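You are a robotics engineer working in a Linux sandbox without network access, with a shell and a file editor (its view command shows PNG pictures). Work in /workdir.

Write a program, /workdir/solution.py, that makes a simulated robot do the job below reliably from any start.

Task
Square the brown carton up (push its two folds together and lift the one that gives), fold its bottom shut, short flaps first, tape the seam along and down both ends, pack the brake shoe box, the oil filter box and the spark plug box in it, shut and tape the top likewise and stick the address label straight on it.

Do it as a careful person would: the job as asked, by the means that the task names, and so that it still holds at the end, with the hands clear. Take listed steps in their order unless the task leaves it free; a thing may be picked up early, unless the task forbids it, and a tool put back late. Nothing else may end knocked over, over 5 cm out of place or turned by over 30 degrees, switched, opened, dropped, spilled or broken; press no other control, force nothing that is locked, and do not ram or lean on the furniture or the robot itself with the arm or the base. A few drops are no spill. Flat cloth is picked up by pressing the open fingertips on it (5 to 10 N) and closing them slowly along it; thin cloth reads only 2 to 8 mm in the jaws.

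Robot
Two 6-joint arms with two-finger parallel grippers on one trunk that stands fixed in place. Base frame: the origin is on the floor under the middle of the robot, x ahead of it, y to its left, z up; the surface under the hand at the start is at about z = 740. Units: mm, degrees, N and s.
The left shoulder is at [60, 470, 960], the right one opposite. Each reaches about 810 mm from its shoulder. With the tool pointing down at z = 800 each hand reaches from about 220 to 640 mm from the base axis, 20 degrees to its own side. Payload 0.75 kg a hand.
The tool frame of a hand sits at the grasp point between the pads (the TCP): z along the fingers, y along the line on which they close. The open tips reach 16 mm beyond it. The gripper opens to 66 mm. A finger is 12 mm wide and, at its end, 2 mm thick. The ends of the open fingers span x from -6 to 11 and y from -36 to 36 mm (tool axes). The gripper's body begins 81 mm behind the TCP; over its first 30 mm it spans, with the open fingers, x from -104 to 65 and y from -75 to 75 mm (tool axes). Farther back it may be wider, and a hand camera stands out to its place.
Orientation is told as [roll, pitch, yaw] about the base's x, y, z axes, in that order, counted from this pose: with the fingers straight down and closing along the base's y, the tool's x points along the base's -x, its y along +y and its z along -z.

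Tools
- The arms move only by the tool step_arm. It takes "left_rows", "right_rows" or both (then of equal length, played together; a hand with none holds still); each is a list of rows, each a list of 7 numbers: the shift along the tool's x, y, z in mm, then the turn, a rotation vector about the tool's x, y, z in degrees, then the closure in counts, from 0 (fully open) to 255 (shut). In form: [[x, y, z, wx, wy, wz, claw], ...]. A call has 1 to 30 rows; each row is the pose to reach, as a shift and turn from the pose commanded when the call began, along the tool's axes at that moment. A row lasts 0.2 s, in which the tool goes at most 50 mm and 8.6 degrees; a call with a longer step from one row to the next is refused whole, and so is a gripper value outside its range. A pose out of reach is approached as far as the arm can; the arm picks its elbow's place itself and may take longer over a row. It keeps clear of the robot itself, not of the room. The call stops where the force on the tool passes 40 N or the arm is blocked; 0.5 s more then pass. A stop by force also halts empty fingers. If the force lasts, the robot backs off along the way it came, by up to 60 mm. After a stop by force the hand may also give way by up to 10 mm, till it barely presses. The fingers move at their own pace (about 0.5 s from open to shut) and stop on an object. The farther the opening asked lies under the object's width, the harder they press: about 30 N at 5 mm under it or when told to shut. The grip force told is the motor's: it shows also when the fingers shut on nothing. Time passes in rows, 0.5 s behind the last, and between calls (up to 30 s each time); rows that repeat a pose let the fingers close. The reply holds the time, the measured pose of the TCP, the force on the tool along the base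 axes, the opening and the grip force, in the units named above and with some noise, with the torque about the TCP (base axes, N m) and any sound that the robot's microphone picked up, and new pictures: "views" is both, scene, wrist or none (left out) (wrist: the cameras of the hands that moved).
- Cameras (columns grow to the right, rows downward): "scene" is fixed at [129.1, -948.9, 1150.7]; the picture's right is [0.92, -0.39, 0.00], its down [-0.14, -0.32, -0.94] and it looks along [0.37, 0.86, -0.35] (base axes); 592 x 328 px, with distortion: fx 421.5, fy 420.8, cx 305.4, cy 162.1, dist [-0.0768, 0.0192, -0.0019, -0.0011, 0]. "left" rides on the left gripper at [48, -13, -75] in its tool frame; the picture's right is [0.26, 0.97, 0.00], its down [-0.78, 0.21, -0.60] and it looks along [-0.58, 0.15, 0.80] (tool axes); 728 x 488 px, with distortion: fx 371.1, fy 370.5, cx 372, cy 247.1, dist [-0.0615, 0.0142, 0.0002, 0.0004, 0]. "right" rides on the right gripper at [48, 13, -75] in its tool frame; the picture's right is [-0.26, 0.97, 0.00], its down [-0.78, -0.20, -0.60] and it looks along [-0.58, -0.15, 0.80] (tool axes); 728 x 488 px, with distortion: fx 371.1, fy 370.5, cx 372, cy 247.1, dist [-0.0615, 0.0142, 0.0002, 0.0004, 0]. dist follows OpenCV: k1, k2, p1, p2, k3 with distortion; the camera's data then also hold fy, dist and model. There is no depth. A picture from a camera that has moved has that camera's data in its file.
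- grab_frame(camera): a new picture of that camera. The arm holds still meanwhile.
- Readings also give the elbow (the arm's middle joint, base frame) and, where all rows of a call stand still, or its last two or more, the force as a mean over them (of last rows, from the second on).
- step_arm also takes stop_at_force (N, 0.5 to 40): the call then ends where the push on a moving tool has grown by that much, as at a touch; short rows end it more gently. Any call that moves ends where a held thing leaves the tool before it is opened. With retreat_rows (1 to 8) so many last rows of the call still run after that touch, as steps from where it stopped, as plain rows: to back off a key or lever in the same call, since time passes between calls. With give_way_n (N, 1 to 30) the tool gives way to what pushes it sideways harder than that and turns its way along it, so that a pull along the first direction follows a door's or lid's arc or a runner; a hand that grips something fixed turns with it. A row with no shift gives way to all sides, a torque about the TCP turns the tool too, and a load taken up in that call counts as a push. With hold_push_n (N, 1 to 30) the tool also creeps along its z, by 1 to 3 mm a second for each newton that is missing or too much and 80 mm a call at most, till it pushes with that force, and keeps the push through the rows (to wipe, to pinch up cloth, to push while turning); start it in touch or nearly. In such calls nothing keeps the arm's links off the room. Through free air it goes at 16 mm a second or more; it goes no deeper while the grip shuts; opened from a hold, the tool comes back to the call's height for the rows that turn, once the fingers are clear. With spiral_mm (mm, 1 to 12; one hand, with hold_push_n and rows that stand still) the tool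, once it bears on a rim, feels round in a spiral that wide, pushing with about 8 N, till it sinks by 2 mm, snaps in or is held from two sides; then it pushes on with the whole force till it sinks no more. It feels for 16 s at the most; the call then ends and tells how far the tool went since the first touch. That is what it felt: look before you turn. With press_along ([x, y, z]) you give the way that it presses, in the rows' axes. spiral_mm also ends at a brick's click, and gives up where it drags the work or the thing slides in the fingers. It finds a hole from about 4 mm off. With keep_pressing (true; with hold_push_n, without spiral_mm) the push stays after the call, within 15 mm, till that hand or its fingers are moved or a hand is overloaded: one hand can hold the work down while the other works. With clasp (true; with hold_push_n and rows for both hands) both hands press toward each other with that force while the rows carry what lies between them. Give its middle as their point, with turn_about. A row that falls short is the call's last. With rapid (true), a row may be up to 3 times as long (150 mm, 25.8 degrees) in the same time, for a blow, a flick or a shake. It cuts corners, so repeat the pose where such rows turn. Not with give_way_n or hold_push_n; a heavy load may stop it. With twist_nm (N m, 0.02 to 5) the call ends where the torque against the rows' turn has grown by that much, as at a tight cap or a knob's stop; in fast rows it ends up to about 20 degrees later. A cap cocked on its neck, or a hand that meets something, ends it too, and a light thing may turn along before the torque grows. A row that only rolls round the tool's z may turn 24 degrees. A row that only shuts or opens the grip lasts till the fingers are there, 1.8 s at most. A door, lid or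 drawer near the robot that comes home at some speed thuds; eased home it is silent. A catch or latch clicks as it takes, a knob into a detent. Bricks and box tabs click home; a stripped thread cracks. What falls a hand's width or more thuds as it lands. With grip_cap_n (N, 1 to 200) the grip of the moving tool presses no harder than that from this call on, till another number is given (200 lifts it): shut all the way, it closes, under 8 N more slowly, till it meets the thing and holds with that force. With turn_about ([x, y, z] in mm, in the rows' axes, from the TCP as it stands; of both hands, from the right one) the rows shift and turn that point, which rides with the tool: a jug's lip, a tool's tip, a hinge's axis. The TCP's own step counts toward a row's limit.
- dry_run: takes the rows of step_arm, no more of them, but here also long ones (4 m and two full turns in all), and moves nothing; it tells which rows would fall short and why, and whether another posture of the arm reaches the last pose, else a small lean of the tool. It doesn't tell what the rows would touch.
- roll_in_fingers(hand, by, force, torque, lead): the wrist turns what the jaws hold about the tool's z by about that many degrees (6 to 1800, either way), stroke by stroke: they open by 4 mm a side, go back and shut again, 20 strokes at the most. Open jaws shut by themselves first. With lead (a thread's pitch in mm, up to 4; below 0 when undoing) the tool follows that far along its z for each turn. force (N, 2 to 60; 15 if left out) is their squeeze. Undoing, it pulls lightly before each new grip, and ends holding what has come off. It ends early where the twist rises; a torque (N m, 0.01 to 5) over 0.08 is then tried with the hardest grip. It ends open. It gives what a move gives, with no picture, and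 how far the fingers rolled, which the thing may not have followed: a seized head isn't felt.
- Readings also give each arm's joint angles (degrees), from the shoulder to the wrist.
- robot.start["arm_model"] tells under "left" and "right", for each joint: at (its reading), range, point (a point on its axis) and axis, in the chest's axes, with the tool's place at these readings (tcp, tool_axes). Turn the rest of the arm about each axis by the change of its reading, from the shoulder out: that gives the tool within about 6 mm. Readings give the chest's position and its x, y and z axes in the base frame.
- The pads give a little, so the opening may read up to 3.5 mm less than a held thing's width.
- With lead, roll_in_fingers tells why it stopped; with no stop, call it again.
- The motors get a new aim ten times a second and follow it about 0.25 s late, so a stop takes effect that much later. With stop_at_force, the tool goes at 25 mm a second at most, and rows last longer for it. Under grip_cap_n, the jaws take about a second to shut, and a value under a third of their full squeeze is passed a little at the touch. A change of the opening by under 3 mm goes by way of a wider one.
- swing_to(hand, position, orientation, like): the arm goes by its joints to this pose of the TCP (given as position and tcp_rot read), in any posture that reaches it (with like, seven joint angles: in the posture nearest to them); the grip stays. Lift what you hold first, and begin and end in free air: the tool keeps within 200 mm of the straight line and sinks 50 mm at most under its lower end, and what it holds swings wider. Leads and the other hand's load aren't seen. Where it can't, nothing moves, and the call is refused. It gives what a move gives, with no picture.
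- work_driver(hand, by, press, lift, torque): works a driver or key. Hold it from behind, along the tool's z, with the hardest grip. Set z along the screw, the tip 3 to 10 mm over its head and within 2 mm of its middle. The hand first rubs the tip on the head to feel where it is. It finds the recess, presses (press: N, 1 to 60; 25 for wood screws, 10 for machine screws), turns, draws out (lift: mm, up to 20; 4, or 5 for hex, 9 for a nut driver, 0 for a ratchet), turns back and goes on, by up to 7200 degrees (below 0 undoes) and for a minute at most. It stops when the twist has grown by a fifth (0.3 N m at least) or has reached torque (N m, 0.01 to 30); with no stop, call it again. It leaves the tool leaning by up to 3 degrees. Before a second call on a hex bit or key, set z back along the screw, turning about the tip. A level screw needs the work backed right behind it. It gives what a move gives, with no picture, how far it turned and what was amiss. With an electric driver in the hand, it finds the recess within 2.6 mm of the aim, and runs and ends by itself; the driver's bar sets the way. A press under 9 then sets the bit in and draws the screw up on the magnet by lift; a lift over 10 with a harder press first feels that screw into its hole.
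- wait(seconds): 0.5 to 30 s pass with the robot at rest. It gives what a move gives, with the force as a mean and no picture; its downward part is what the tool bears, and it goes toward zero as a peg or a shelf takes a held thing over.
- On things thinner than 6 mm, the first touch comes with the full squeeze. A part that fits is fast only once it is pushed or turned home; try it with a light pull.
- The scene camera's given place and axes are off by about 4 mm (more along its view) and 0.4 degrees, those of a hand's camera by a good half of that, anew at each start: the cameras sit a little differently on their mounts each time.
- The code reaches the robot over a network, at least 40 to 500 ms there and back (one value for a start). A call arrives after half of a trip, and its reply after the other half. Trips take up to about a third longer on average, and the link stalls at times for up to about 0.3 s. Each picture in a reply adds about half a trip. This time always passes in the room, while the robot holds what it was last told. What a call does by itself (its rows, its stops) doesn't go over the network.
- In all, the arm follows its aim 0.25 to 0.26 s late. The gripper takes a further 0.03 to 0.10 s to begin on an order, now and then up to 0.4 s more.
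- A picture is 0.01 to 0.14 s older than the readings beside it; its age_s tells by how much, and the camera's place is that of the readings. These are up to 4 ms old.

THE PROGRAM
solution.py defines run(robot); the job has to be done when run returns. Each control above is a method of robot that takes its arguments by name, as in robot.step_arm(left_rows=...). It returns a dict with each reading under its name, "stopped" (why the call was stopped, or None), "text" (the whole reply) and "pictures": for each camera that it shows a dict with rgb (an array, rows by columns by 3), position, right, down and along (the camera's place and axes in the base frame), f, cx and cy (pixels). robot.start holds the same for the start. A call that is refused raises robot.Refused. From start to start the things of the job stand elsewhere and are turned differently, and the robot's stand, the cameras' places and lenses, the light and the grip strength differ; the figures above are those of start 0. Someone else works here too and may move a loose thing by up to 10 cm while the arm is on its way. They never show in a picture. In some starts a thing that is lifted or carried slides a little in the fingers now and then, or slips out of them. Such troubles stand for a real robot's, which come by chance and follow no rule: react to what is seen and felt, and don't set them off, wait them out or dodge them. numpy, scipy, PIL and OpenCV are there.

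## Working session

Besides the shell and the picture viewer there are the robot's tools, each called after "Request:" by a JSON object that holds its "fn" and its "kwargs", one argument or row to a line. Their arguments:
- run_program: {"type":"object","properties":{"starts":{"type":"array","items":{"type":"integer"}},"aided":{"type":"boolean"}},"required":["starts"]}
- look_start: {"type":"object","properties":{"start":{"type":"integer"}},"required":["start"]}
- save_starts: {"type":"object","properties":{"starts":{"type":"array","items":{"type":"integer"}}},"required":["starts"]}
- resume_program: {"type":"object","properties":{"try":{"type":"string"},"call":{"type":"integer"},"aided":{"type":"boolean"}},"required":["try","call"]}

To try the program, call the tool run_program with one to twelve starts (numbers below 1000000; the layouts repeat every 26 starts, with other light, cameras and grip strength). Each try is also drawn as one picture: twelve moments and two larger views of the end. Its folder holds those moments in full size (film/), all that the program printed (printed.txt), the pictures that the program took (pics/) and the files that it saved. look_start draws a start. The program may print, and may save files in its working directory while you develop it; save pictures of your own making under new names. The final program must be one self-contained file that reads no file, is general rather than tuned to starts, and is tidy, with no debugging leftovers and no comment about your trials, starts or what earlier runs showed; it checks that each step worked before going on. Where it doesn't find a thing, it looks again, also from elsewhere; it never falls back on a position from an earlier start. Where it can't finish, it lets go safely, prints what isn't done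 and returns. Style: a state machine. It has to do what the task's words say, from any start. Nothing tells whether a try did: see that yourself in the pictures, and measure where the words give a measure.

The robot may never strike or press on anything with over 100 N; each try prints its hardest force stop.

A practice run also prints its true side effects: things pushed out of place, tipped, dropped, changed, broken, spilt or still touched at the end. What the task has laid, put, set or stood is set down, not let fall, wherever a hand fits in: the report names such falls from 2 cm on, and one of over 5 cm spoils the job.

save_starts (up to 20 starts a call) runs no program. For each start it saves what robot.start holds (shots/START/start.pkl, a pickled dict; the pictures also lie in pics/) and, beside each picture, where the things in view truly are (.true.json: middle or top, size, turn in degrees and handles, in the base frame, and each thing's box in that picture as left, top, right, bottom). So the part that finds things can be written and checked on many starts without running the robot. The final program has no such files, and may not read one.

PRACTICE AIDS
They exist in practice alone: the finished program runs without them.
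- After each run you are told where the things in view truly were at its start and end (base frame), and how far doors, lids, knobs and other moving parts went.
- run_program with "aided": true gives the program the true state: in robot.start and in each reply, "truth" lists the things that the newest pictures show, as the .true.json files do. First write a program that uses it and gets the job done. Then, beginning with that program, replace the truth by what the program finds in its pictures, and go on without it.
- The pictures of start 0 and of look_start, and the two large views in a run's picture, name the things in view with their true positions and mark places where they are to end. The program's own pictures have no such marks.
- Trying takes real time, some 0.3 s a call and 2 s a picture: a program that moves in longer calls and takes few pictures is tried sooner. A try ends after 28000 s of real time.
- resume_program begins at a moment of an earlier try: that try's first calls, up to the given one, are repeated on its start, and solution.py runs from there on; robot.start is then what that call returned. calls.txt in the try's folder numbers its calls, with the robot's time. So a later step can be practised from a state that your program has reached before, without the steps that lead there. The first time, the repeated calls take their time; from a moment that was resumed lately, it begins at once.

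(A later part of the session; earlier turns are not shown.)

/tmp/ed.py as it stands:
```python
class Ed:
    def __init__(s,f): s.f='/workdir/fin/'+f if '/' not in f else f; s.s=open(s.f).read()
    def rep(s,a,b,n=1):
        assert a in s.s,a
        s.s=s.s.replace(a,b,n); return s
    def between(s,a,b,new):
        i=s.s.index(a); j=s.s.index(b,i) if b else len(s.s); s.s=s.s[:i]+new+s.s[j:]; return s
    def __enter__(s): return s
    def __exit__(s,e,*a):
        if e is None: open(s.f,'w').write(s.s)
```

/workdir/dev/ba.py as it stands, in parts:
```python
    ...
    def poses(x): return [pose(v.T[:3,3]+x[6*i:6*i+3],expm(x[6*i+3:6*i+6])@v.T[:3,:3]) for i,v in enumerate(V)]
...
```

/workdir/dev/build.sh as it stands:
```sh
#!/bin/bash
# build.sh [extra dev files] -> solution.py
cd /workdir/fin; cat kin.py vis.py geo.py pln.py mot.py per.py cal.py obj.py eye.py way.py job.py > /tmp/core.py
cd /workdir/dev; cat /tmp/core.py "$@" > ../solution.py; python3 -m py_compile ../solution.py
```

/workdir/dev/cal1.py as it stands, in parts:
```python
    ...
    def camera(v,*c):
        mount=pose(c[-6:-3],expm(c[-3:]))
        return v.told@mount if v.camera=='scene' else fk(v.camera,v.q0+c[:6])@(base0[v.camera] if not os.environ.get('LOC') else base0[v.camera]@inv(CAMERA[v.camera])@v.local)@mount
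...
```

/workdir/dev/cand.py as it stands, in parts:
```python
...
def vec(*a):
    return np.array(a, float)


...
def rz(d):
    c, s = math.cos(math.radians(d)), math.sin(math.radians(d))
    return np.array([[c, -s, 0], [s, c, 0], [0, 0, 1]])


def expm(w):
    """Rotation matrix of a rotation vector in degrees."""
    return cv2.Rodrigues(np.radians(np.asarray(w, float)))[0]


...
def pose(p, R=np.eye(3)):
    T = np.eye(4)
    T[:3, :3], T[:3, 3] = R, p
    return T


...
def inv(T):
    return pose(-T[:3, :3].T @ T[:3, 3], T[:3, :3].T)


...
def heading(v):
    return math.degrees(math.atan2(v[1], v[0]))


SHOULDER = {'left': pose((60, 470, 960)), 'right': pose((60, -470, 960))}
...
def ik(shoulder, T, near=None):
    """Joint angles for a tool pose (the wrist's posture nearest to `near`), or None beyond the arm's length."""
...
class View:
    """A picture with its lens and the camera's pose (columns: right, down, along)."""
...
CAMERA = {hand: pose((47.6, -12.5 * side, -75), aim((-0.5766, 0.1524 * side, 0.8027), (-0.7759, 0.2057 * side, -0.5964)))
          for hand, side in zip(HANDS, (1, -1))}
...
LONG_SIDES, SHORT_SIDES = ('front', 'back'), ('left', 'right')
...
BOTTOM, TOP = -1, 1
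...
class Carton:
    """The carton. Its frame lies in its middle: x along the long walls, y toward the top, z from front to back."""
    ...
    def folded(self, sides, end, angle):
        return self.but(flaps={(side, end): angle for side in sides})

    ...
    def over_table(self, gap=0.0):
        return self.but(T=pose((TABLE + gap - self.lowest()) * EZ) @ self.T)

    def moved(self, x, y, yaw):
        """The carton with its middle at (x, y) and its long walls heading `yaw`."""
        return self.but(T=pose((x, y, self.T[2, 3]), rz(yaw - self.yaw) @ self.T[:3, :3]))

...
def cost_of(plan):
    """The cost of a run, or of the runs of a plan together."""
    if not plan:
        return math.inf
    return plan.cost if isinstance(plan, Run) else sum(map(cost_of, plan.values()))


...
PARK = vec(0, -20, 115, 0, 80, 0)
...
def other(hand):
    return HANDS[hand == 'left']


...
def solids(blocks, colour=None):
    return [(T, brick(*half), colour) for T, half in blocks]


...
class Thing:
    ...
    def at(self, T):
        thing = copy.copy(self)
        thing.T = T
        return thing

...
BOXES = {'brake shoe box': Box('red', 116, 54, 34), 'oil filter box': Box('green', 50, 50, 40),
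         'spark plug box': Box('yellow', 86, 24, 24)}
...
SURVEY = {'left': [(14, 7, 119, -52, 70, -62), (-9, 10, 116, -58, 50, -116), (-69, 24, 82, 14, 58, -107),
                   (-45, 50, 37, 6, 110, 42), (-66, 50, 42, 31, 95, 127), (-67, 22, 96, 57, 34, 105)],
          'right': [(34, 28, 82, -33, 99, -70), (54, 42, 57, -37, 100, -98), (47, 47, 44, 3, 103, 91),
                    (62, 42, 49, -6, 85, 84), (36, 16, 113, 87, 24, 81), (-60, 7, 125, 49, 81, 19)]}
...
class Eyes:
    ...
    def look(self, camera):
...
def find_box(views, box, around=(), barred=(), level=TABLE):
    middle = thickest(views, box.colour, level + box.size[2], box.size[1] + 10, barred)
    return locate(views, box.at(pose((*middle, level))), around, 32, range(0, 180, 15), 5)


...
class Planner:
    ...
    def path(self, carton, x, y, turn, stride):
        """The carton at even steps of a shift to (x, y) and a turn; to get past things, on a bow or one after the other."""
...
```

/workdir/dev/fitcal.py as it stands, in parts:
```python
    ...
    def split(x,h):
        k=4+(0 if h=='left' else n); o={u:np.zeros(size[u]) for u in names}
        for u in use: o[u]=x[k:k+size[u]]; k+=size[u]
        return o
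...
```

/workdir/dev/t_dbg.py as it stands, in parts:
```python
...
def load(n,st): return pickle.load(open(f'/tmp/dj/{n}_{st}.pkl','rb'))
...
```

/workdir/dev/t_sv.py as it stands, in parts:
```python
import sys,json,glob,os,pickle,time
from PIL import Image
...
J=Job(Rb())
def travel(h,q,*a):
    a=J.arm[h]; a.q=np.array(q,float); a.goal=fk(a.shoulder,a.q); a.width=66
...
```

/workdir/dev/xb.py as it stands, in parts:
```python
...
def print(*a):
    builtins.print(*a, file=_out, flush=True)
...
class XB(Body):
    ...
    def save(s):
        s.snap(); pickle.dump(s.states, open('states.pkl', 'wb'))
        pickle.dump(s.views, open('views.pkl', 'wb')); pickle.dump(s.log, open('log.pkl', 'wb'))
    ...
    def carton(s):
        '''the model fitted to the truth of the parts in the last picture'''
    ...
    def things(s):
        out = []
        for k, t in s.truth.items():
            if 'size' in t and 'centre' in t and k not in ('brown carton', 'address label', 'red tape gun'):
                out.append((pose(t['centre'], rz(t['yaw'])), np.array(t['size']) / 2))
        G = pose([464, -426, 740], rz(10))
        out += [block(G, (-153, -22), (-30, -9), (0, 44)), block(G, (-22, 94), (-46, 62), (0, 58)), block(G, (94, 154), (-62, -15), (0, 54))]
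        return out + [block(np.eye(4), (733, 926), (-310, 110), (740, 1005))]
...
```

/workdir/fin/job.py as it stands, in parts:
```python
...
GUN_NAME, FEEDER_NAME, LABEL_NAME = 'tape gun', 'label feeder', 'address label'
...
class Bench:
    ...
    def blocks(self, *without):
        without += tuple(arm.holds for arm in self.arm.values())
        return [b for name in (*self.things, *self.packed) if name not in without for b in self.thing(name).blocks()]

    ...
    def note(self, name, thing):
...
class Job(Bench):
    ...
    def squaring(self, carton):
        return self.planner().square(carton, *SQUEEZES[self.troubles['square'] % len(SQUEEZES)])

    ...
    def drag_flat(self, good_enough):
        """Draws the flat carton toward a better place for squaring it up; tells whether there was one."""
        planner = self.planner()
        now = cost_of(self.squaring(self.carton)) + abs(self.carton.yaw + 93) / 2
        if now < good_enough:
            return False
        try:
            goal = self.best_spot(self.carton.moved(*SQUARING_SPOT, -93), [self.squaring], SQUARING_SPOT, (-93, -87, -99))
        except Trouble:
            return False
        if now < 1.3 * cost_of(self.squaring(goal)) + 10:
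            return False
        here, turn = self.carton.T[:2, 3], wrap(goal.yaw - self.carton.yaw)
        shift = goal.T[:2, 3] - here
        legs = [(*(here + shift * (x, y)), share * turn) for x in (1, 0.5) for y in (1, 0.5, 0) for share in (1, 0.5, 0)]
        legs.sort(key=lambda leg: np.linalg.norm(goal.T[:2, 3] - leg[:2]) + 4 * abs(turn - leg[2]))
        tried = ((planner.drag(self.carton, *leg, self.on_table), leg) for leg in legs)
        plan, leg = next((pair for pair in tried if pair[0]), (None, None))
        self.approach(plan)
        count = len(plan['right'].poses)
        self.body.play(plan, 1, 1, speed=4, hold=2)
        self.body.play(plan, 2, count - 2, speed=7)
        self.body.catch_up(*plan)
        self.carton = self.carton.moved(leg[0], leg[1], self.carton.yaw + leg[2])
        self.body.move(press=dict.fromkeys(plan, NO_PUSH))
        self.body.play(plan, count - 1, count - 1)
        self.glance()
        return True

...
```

```bash
cd /workdir/dev; cat > e73.py <<'EOF'
from ed import *
with Ed('job.py') as e:
    e.rep("""        plan, leg = next((pair for pair in tried if pair[0]), (None, None))
""", """        plan, leg = next((pair for pair in tried if pair[0]), (None, None))
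        if not plan:
            self.shunned.append(goal.T[:2, 3])
            return now == math.inf
""")
EOF
grep -n "shunned" ../fin/job.py; python3 e73.py; ./build.sh; cp /workdir/solution.py cand.py; cp keep.py /workdir/solution.py
cat >> t_sv.py <<'EOF'
if '261' in run:
    print('edges',[(e[:2,3].round(),round(heading(e[:3,0]))) for e in J.edges],'leaflet',J.things['leaflet'].T[:2,3].round(),round(heading(J.things['leaflet'].T[:3,0])))
    J.things['brake shoe box']=BOXES['brake shoe box'].at(pose((390,265,740))); J.things['spark plug box']=BOXES['spark plug box'].at(pose((547,290,740)))
    J.carton=Carton(pose((387,-253,740),rz(-106))@pose((75,0,0))).over_table()
    print('square here',cost_of(J.squaring(J.carton)),flush=True)
    def ap(p): print('drag plan',list(p),[r.poses[-1][:2,3].round() for r in p.values()]); raise SystemExit
    J.approach=ap
    for g in (30,45,60,90): print('drag',J.drag_flat(g),J.shunned,flush=True)
if '265' in run:
    del J.search
    J.carton=Carton(pose((265,1,792),rz(169))@pose((0,75,0))@pose((0,0,0),np.array([[0,1,0],[-1,0,0],[0,0,1.]]))@pose((0,0,0),expm((90,0,0))),87.5)
    J.carton=J.carton.moved(340,-11,79).folded(LONG_SIDES,TOP,-38)
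    J.note('brake shoe box',BOXES['brake shoe box'].at(pose((338,24,747),rz(171)))); J.note('oil filter box',BOXES['oil filter box'].at(pose((347,-43,747),rz(87))))
    print('packed',list(J.packed),J.carton.T.round(1)[:3].tolist())
    files[:]=files[-24:]; print([os.path.basename(f)[:-4] for f in files])
    views=[]
    while files:
        c=os.path.basename(files[0])[4:-4]
        if c!='scene':
            d=json.load(open(files[0][:-3]+'json')); d['rgb']=np.zeros((488,728,3),np.uint8); T=View(c,d).told@inv(CAMERA[c])
            qs=[q for q in (ik(SHOULDER[c],T,vec(*s)) for s in (*SURVEY[c],PARK)) if q is not None]
            if not qs: files.pop(0); continue
            J.arm[c].q=qs[0]; J.body.travel(other(c),PARK)
        else: J.body.travel('left',PARK); J.body.travel('right',PARK)
        views.append(J.eyes.look(c))
    n='spark plug box'; around=solids(J.blocks(n)+J.carton.blocks()); barred=[(J.things[GUN_NAME].T[:3,3],200)]
    for i in range(0,len(views)-2,3):
        for lv in (740,781):
            f,fit=find_box(views[i:i+3],BOXES[n],around,barred,lv); print(i,[v.camera[0] for v in views[i:i+3]],lv,f.T[:2,3].round(),round(heading(f.T[:3,0])),round(fit.support,2),fit.count,BOXES[n].sure,flush=True)
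EOF
sed -i 's/^import sys,json/import itertools,sys,json/' t_sv.py; export SOL=cand.py
(timeout 130 python3 t_sv.py 068_start265 1 > a.log 2>&1 & timeout 130 python3 t_sv.py 068_start261 1 > b.log 2>&1; wait); grep -v -E "err |grey" a.log b.log -h | cut -c1-330| tail -40; grep -n "def views_of" -A16 ../fin/job.py | cut -d- -f2-
```

```text
37:        self.things, self.packed, self.edges, self.carton, self.shunned = {}, {}, [], None, []
192:            if gap > 8 and all(np.linalg.norm(there.T[:2, 3] - place) > 25 for place in self.shunned):
244:        self.shunned = [] if legs else [*self.shunned, goal.T[:2, 3]]
068_start265 cal 0.962 {'carto': (394, -173, -74)}
068_start265 cal 0.848 {'carto': (393, -172, -74), 'tape ': (472, -481, -6), 'label': (505, 193, -81), 'brake': (259, 175, 138), 'oil f': (372, 335, 59), 'spark': (411, 76, 12)}
   own {'carto': 0.95, 'tape ': 0.89, 'label': 0.44, 'brake': 0.9, 'oil f': 0.96, 'spark': 0.94}
OK 49
packed ['brake shoe box', 'oil filter box'] [[0.2, -0.0, 1.0, 340.0], [1.0, 0.0, -0.2, -11.0], [0.0, 1.0, 0.0, 792.0]]
['757_right', '758_scene', '765_left', '767_right', '768_scene', '770_left', '773_right', '774_scene', '784_left', '786_right', '787_scene', '789_left', '791_left', '794_right', '795_scene', '802_left', '804_right', '805_scene', '807_left', '809_right', '810_scene', '821_left', '823_right', '824_scene']
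0 ['r', 's', 'l'] 740 [364. -63.] 92 0.69 24 0.45
0 ['r', 's', 'l'] 781 [366. -21.] 60 0.36 14 0.45
3 ['r', 's', 'l'] 740 [354.  13.] 166 1.0 7 0.45
3 ['r', 's', 'l'] 781 [343.  -0.] 171 1.0 38 0.45
6 ['r', 's', 'l'] 740 [363. -50.] 90 0.83 5 0.45
6 ['r', 's', 'l'] 781 [342.   6.] 170 0.83 20 0.45
9 ['r', 's', 'l'] 740 [534.  93.] 90 0.0 0 0.45
9 ['r', 's', 'l'] 781 [502.  26.] 90 0.0 0 0.45
12 ['l', 'r', 's'] 740 [345.  -3.] 120 0.0 0 0.45
12 ['l', 'r', 's'] 781 [316. -12.] 45 0.14 1 0.45
15 ['l', 'r', 's'] 740 [363. -17.] 48 0.29 5 0.45
15 ['l', 'r', 's'] 781 [343.   3.] 167 0.64 49 0.45
18 ['l', 'r', 's'] 740 [359.   4.] 75 0.0 0 0.45
18 ['l', 'r', 's'] 781 [364.  21.] 46 0.24 4 0.45
21 ['l', 'r', 's'] 740 [344. -55.] 168 0.65 13 0.45
21 ['l', 'r', 's'] 781 [347. -26.] 168 0.68 23 0.45
068_start261 cal 0.912 {'carto': (473, -320, -109)}
068_start261 cal 0.842 {'carto': (472, -321, -109), 'tape ': (516, -662, 18), 'label': (612, -22, -96), 'brake': (486, 42, 107), 'oil f': (581, 184, 100), 'spark': (405, -62, 8)}
   own {'carto': 0.92, 'tape ': 0.74, 'label': 0.63, 'brake': 0.94, 'oil f': 0.95, 'spark': 0.9}
OK 49
edges [(array([300., -50.]), 180), (array([450., 350.]), 90)] leaflet [ 752. -330.] -10
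square here 130.75030604321762
drag plan ['left', 'right'] [array([ 354., -162.]), array([ 452., -412.])]
74:    def views_of(self, target, hands=HANDS, ranges=(330, 280, 390), sides=GLANCE_FROM):
        """Pictures of a place from those of these hands that are free, and from the fixed camera."""
        free, plan = self.free_hands(), {}
        blocks = self.blocks() + self.carton.blocks() + [b for hand in HANDS if hand not in free for b in self.arm[hand].blocks()]
        for hand in (hand for hand in hands if hand in free):
            run = Planner(self.arm, blocks).viewpoint(hand, target, sides[hand], ranges)
            with contextlib.suppress(NoWay):
                if run:
                    self.begin({hand: run})
                    plan[hand] = self.eyes.look(hand)
        return [*plan.values(), self.eyes.look('scene')]

    def glance(self, aside=NO_PUSH, guesses=()):
        """Looks where the carton is and how it is folded, perhaps as in one of the guesses; gives the pictures."""
        for ranges in ((330, 280, 390), (450, 390, 330)):
            views = self.views_of(self.carton.T[:3, 3] + aside, ranges=ranges)
            carton, fit = find_carton(views, [self.carton, *guesses], solids(self.blocks(*self.packed)))
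```

```bash
cd /workdir/dev; ./build.sh; cmp /workdir/solution.py cand.py && echo same; export SOL=cand.py
( timeout 260 env NP=1 python3 dry3.py 261 > d.log 2>&1 & (for r in 068_start262 068_start274 068_start279 067_start281; do timeout 70 python3 t_sv.py $r 1; done > a.log 2>&1); wait); grep -v -E "err |grey|own" a.log | cut -c1-230; cat d.log | cut -c1-500
python3 - <<'EOF'
from PIL import Image, ImageDraw
import glob
runs=['067_start281','067_start269','067_start275','068_start262','068_start274','068_start279','068_start265','068_start261']
W=Image.new('RGB',(480*4,270*4))
for i,r in enumerate(runs):
    fs=sorted(glob.glob(f'/workdir/runs/{r}/film/*.png'))
    for j,f in enumerate((fs[4],fs[-1])):
        im=Image.open(f).convert('RGB').resize((480,270)); ImageDraw.Draw(im).text((4,4),r[4:]+' '+f.split('/')[-1],fill='yellow'); W.paste(im,((i%2*2+j)*480,i//2*270))
W.save('/workdir/view/a.png')
EOF
```

```text
same
068_start262 cal 0.914 {'carto': (338, -202, -90)}
068_start262 cal 0.843 {'carto': (337, -202, -90), 'tape ': (362, -528, 10), 'label': (468, 119, -90), 'brake': (416, 252, 94), 'oil f': (206, 119, 74), 'spark': (332, 23, 29)}
OK 40
068_start274 cal 0.956 {'carto': (345, -100, -102)}
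068_start274 cal 0.883 {'carto': (346, -101, -102), 'tape ': (415, -508, 19), 'label': (560, 178, -72), 'brake': (333, 159, -8), 'oil f': (436, 223, -2), 'spark': (270, 308, 129)}
OK 41
068_start279 cal 0.954 {'carto': (413, -120, -86)}
068_start279 cal 0.842 {'carto': (414, -120, -85), 'tape ': (436, -410, 17), 'label': (517, 205, -84), 'brake': (404, 337, 93), 'oil f': (271, 346, 53), 'spark': (338, 186, 163)}
OK 41
067_start281 cal 0.839 {'carto': (465, -252, 3)}
067_start281 cal 0.835 {'carto': (462, -250, 3), 'tape ': (495, -530, -2), 'label': (594, 9, -70), 'brake': (367, 167, 86), 'oil f': (456, 124, 119), 'spark': (417, -11, 110)}
OK 45
261 (1) OK sim 1274 cpu 246  (bl)(sl) MOVEDo[602. 191.] square[drag 404,-292,-114][drag 407,-292,-95]<48s> stand[to 399,-87,-106]<26s> F turn[slide 400,-90,73]<27s> flip[to 420,31,80]<26s> spread pack(bl) pack(ol) pack(sl) pack fold_sh[slide 400,-110,73]<29s> fold_lo tape turn[slide 400,-90,-107]<31s> take_la[slide 420,-190,-100] take_la
```

View /workdir/view/a.png

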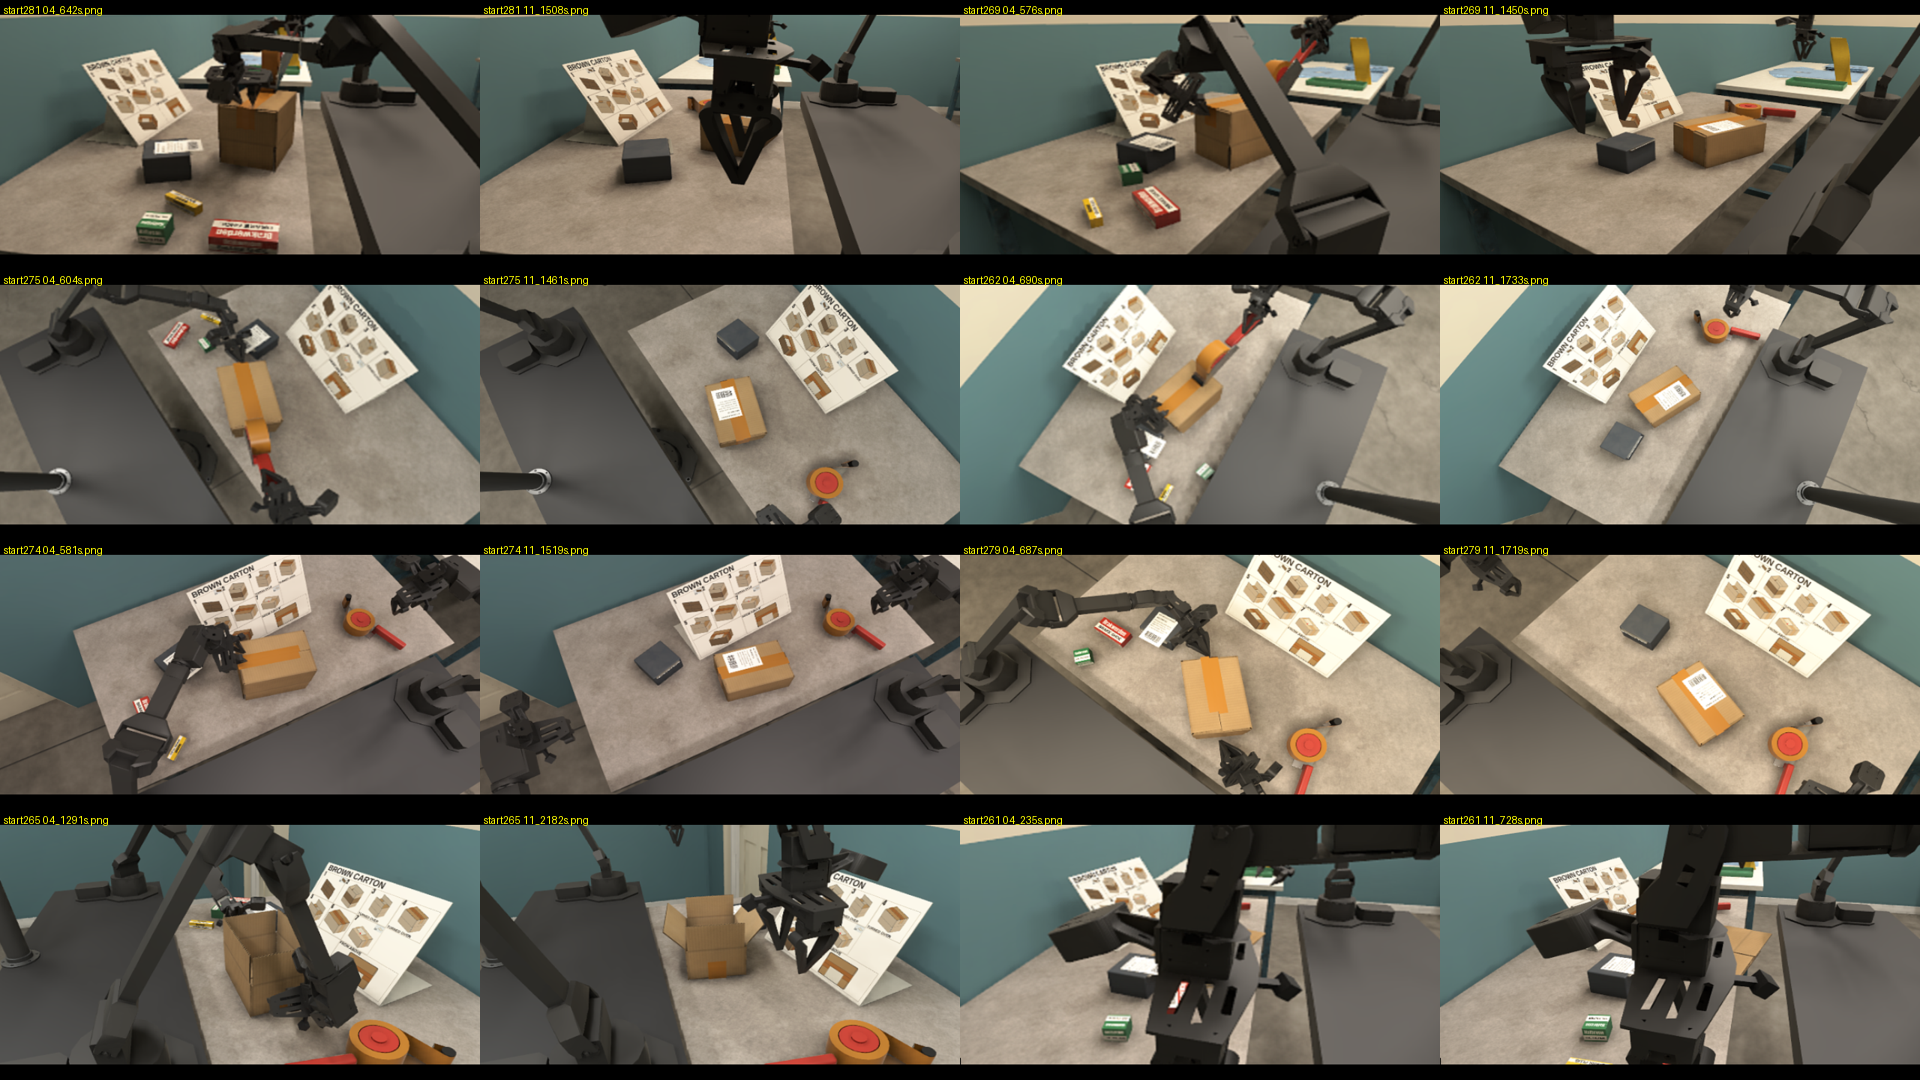

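```bash
cd /workdir; python3 -m py_compile solution.py && echo compiles; awk 'length>130' solution.py | wc -l; grep -c -E "pickle|open\(|truth|STOP_AT" solution.py; diff dev/final_0150.py solution.py | grep -c '^[<>]'; tail -3 solution.py
```

```text
compiles
0
0
21
def run(robot):
    job = Job(robot)
    job.run(job.survey)
```

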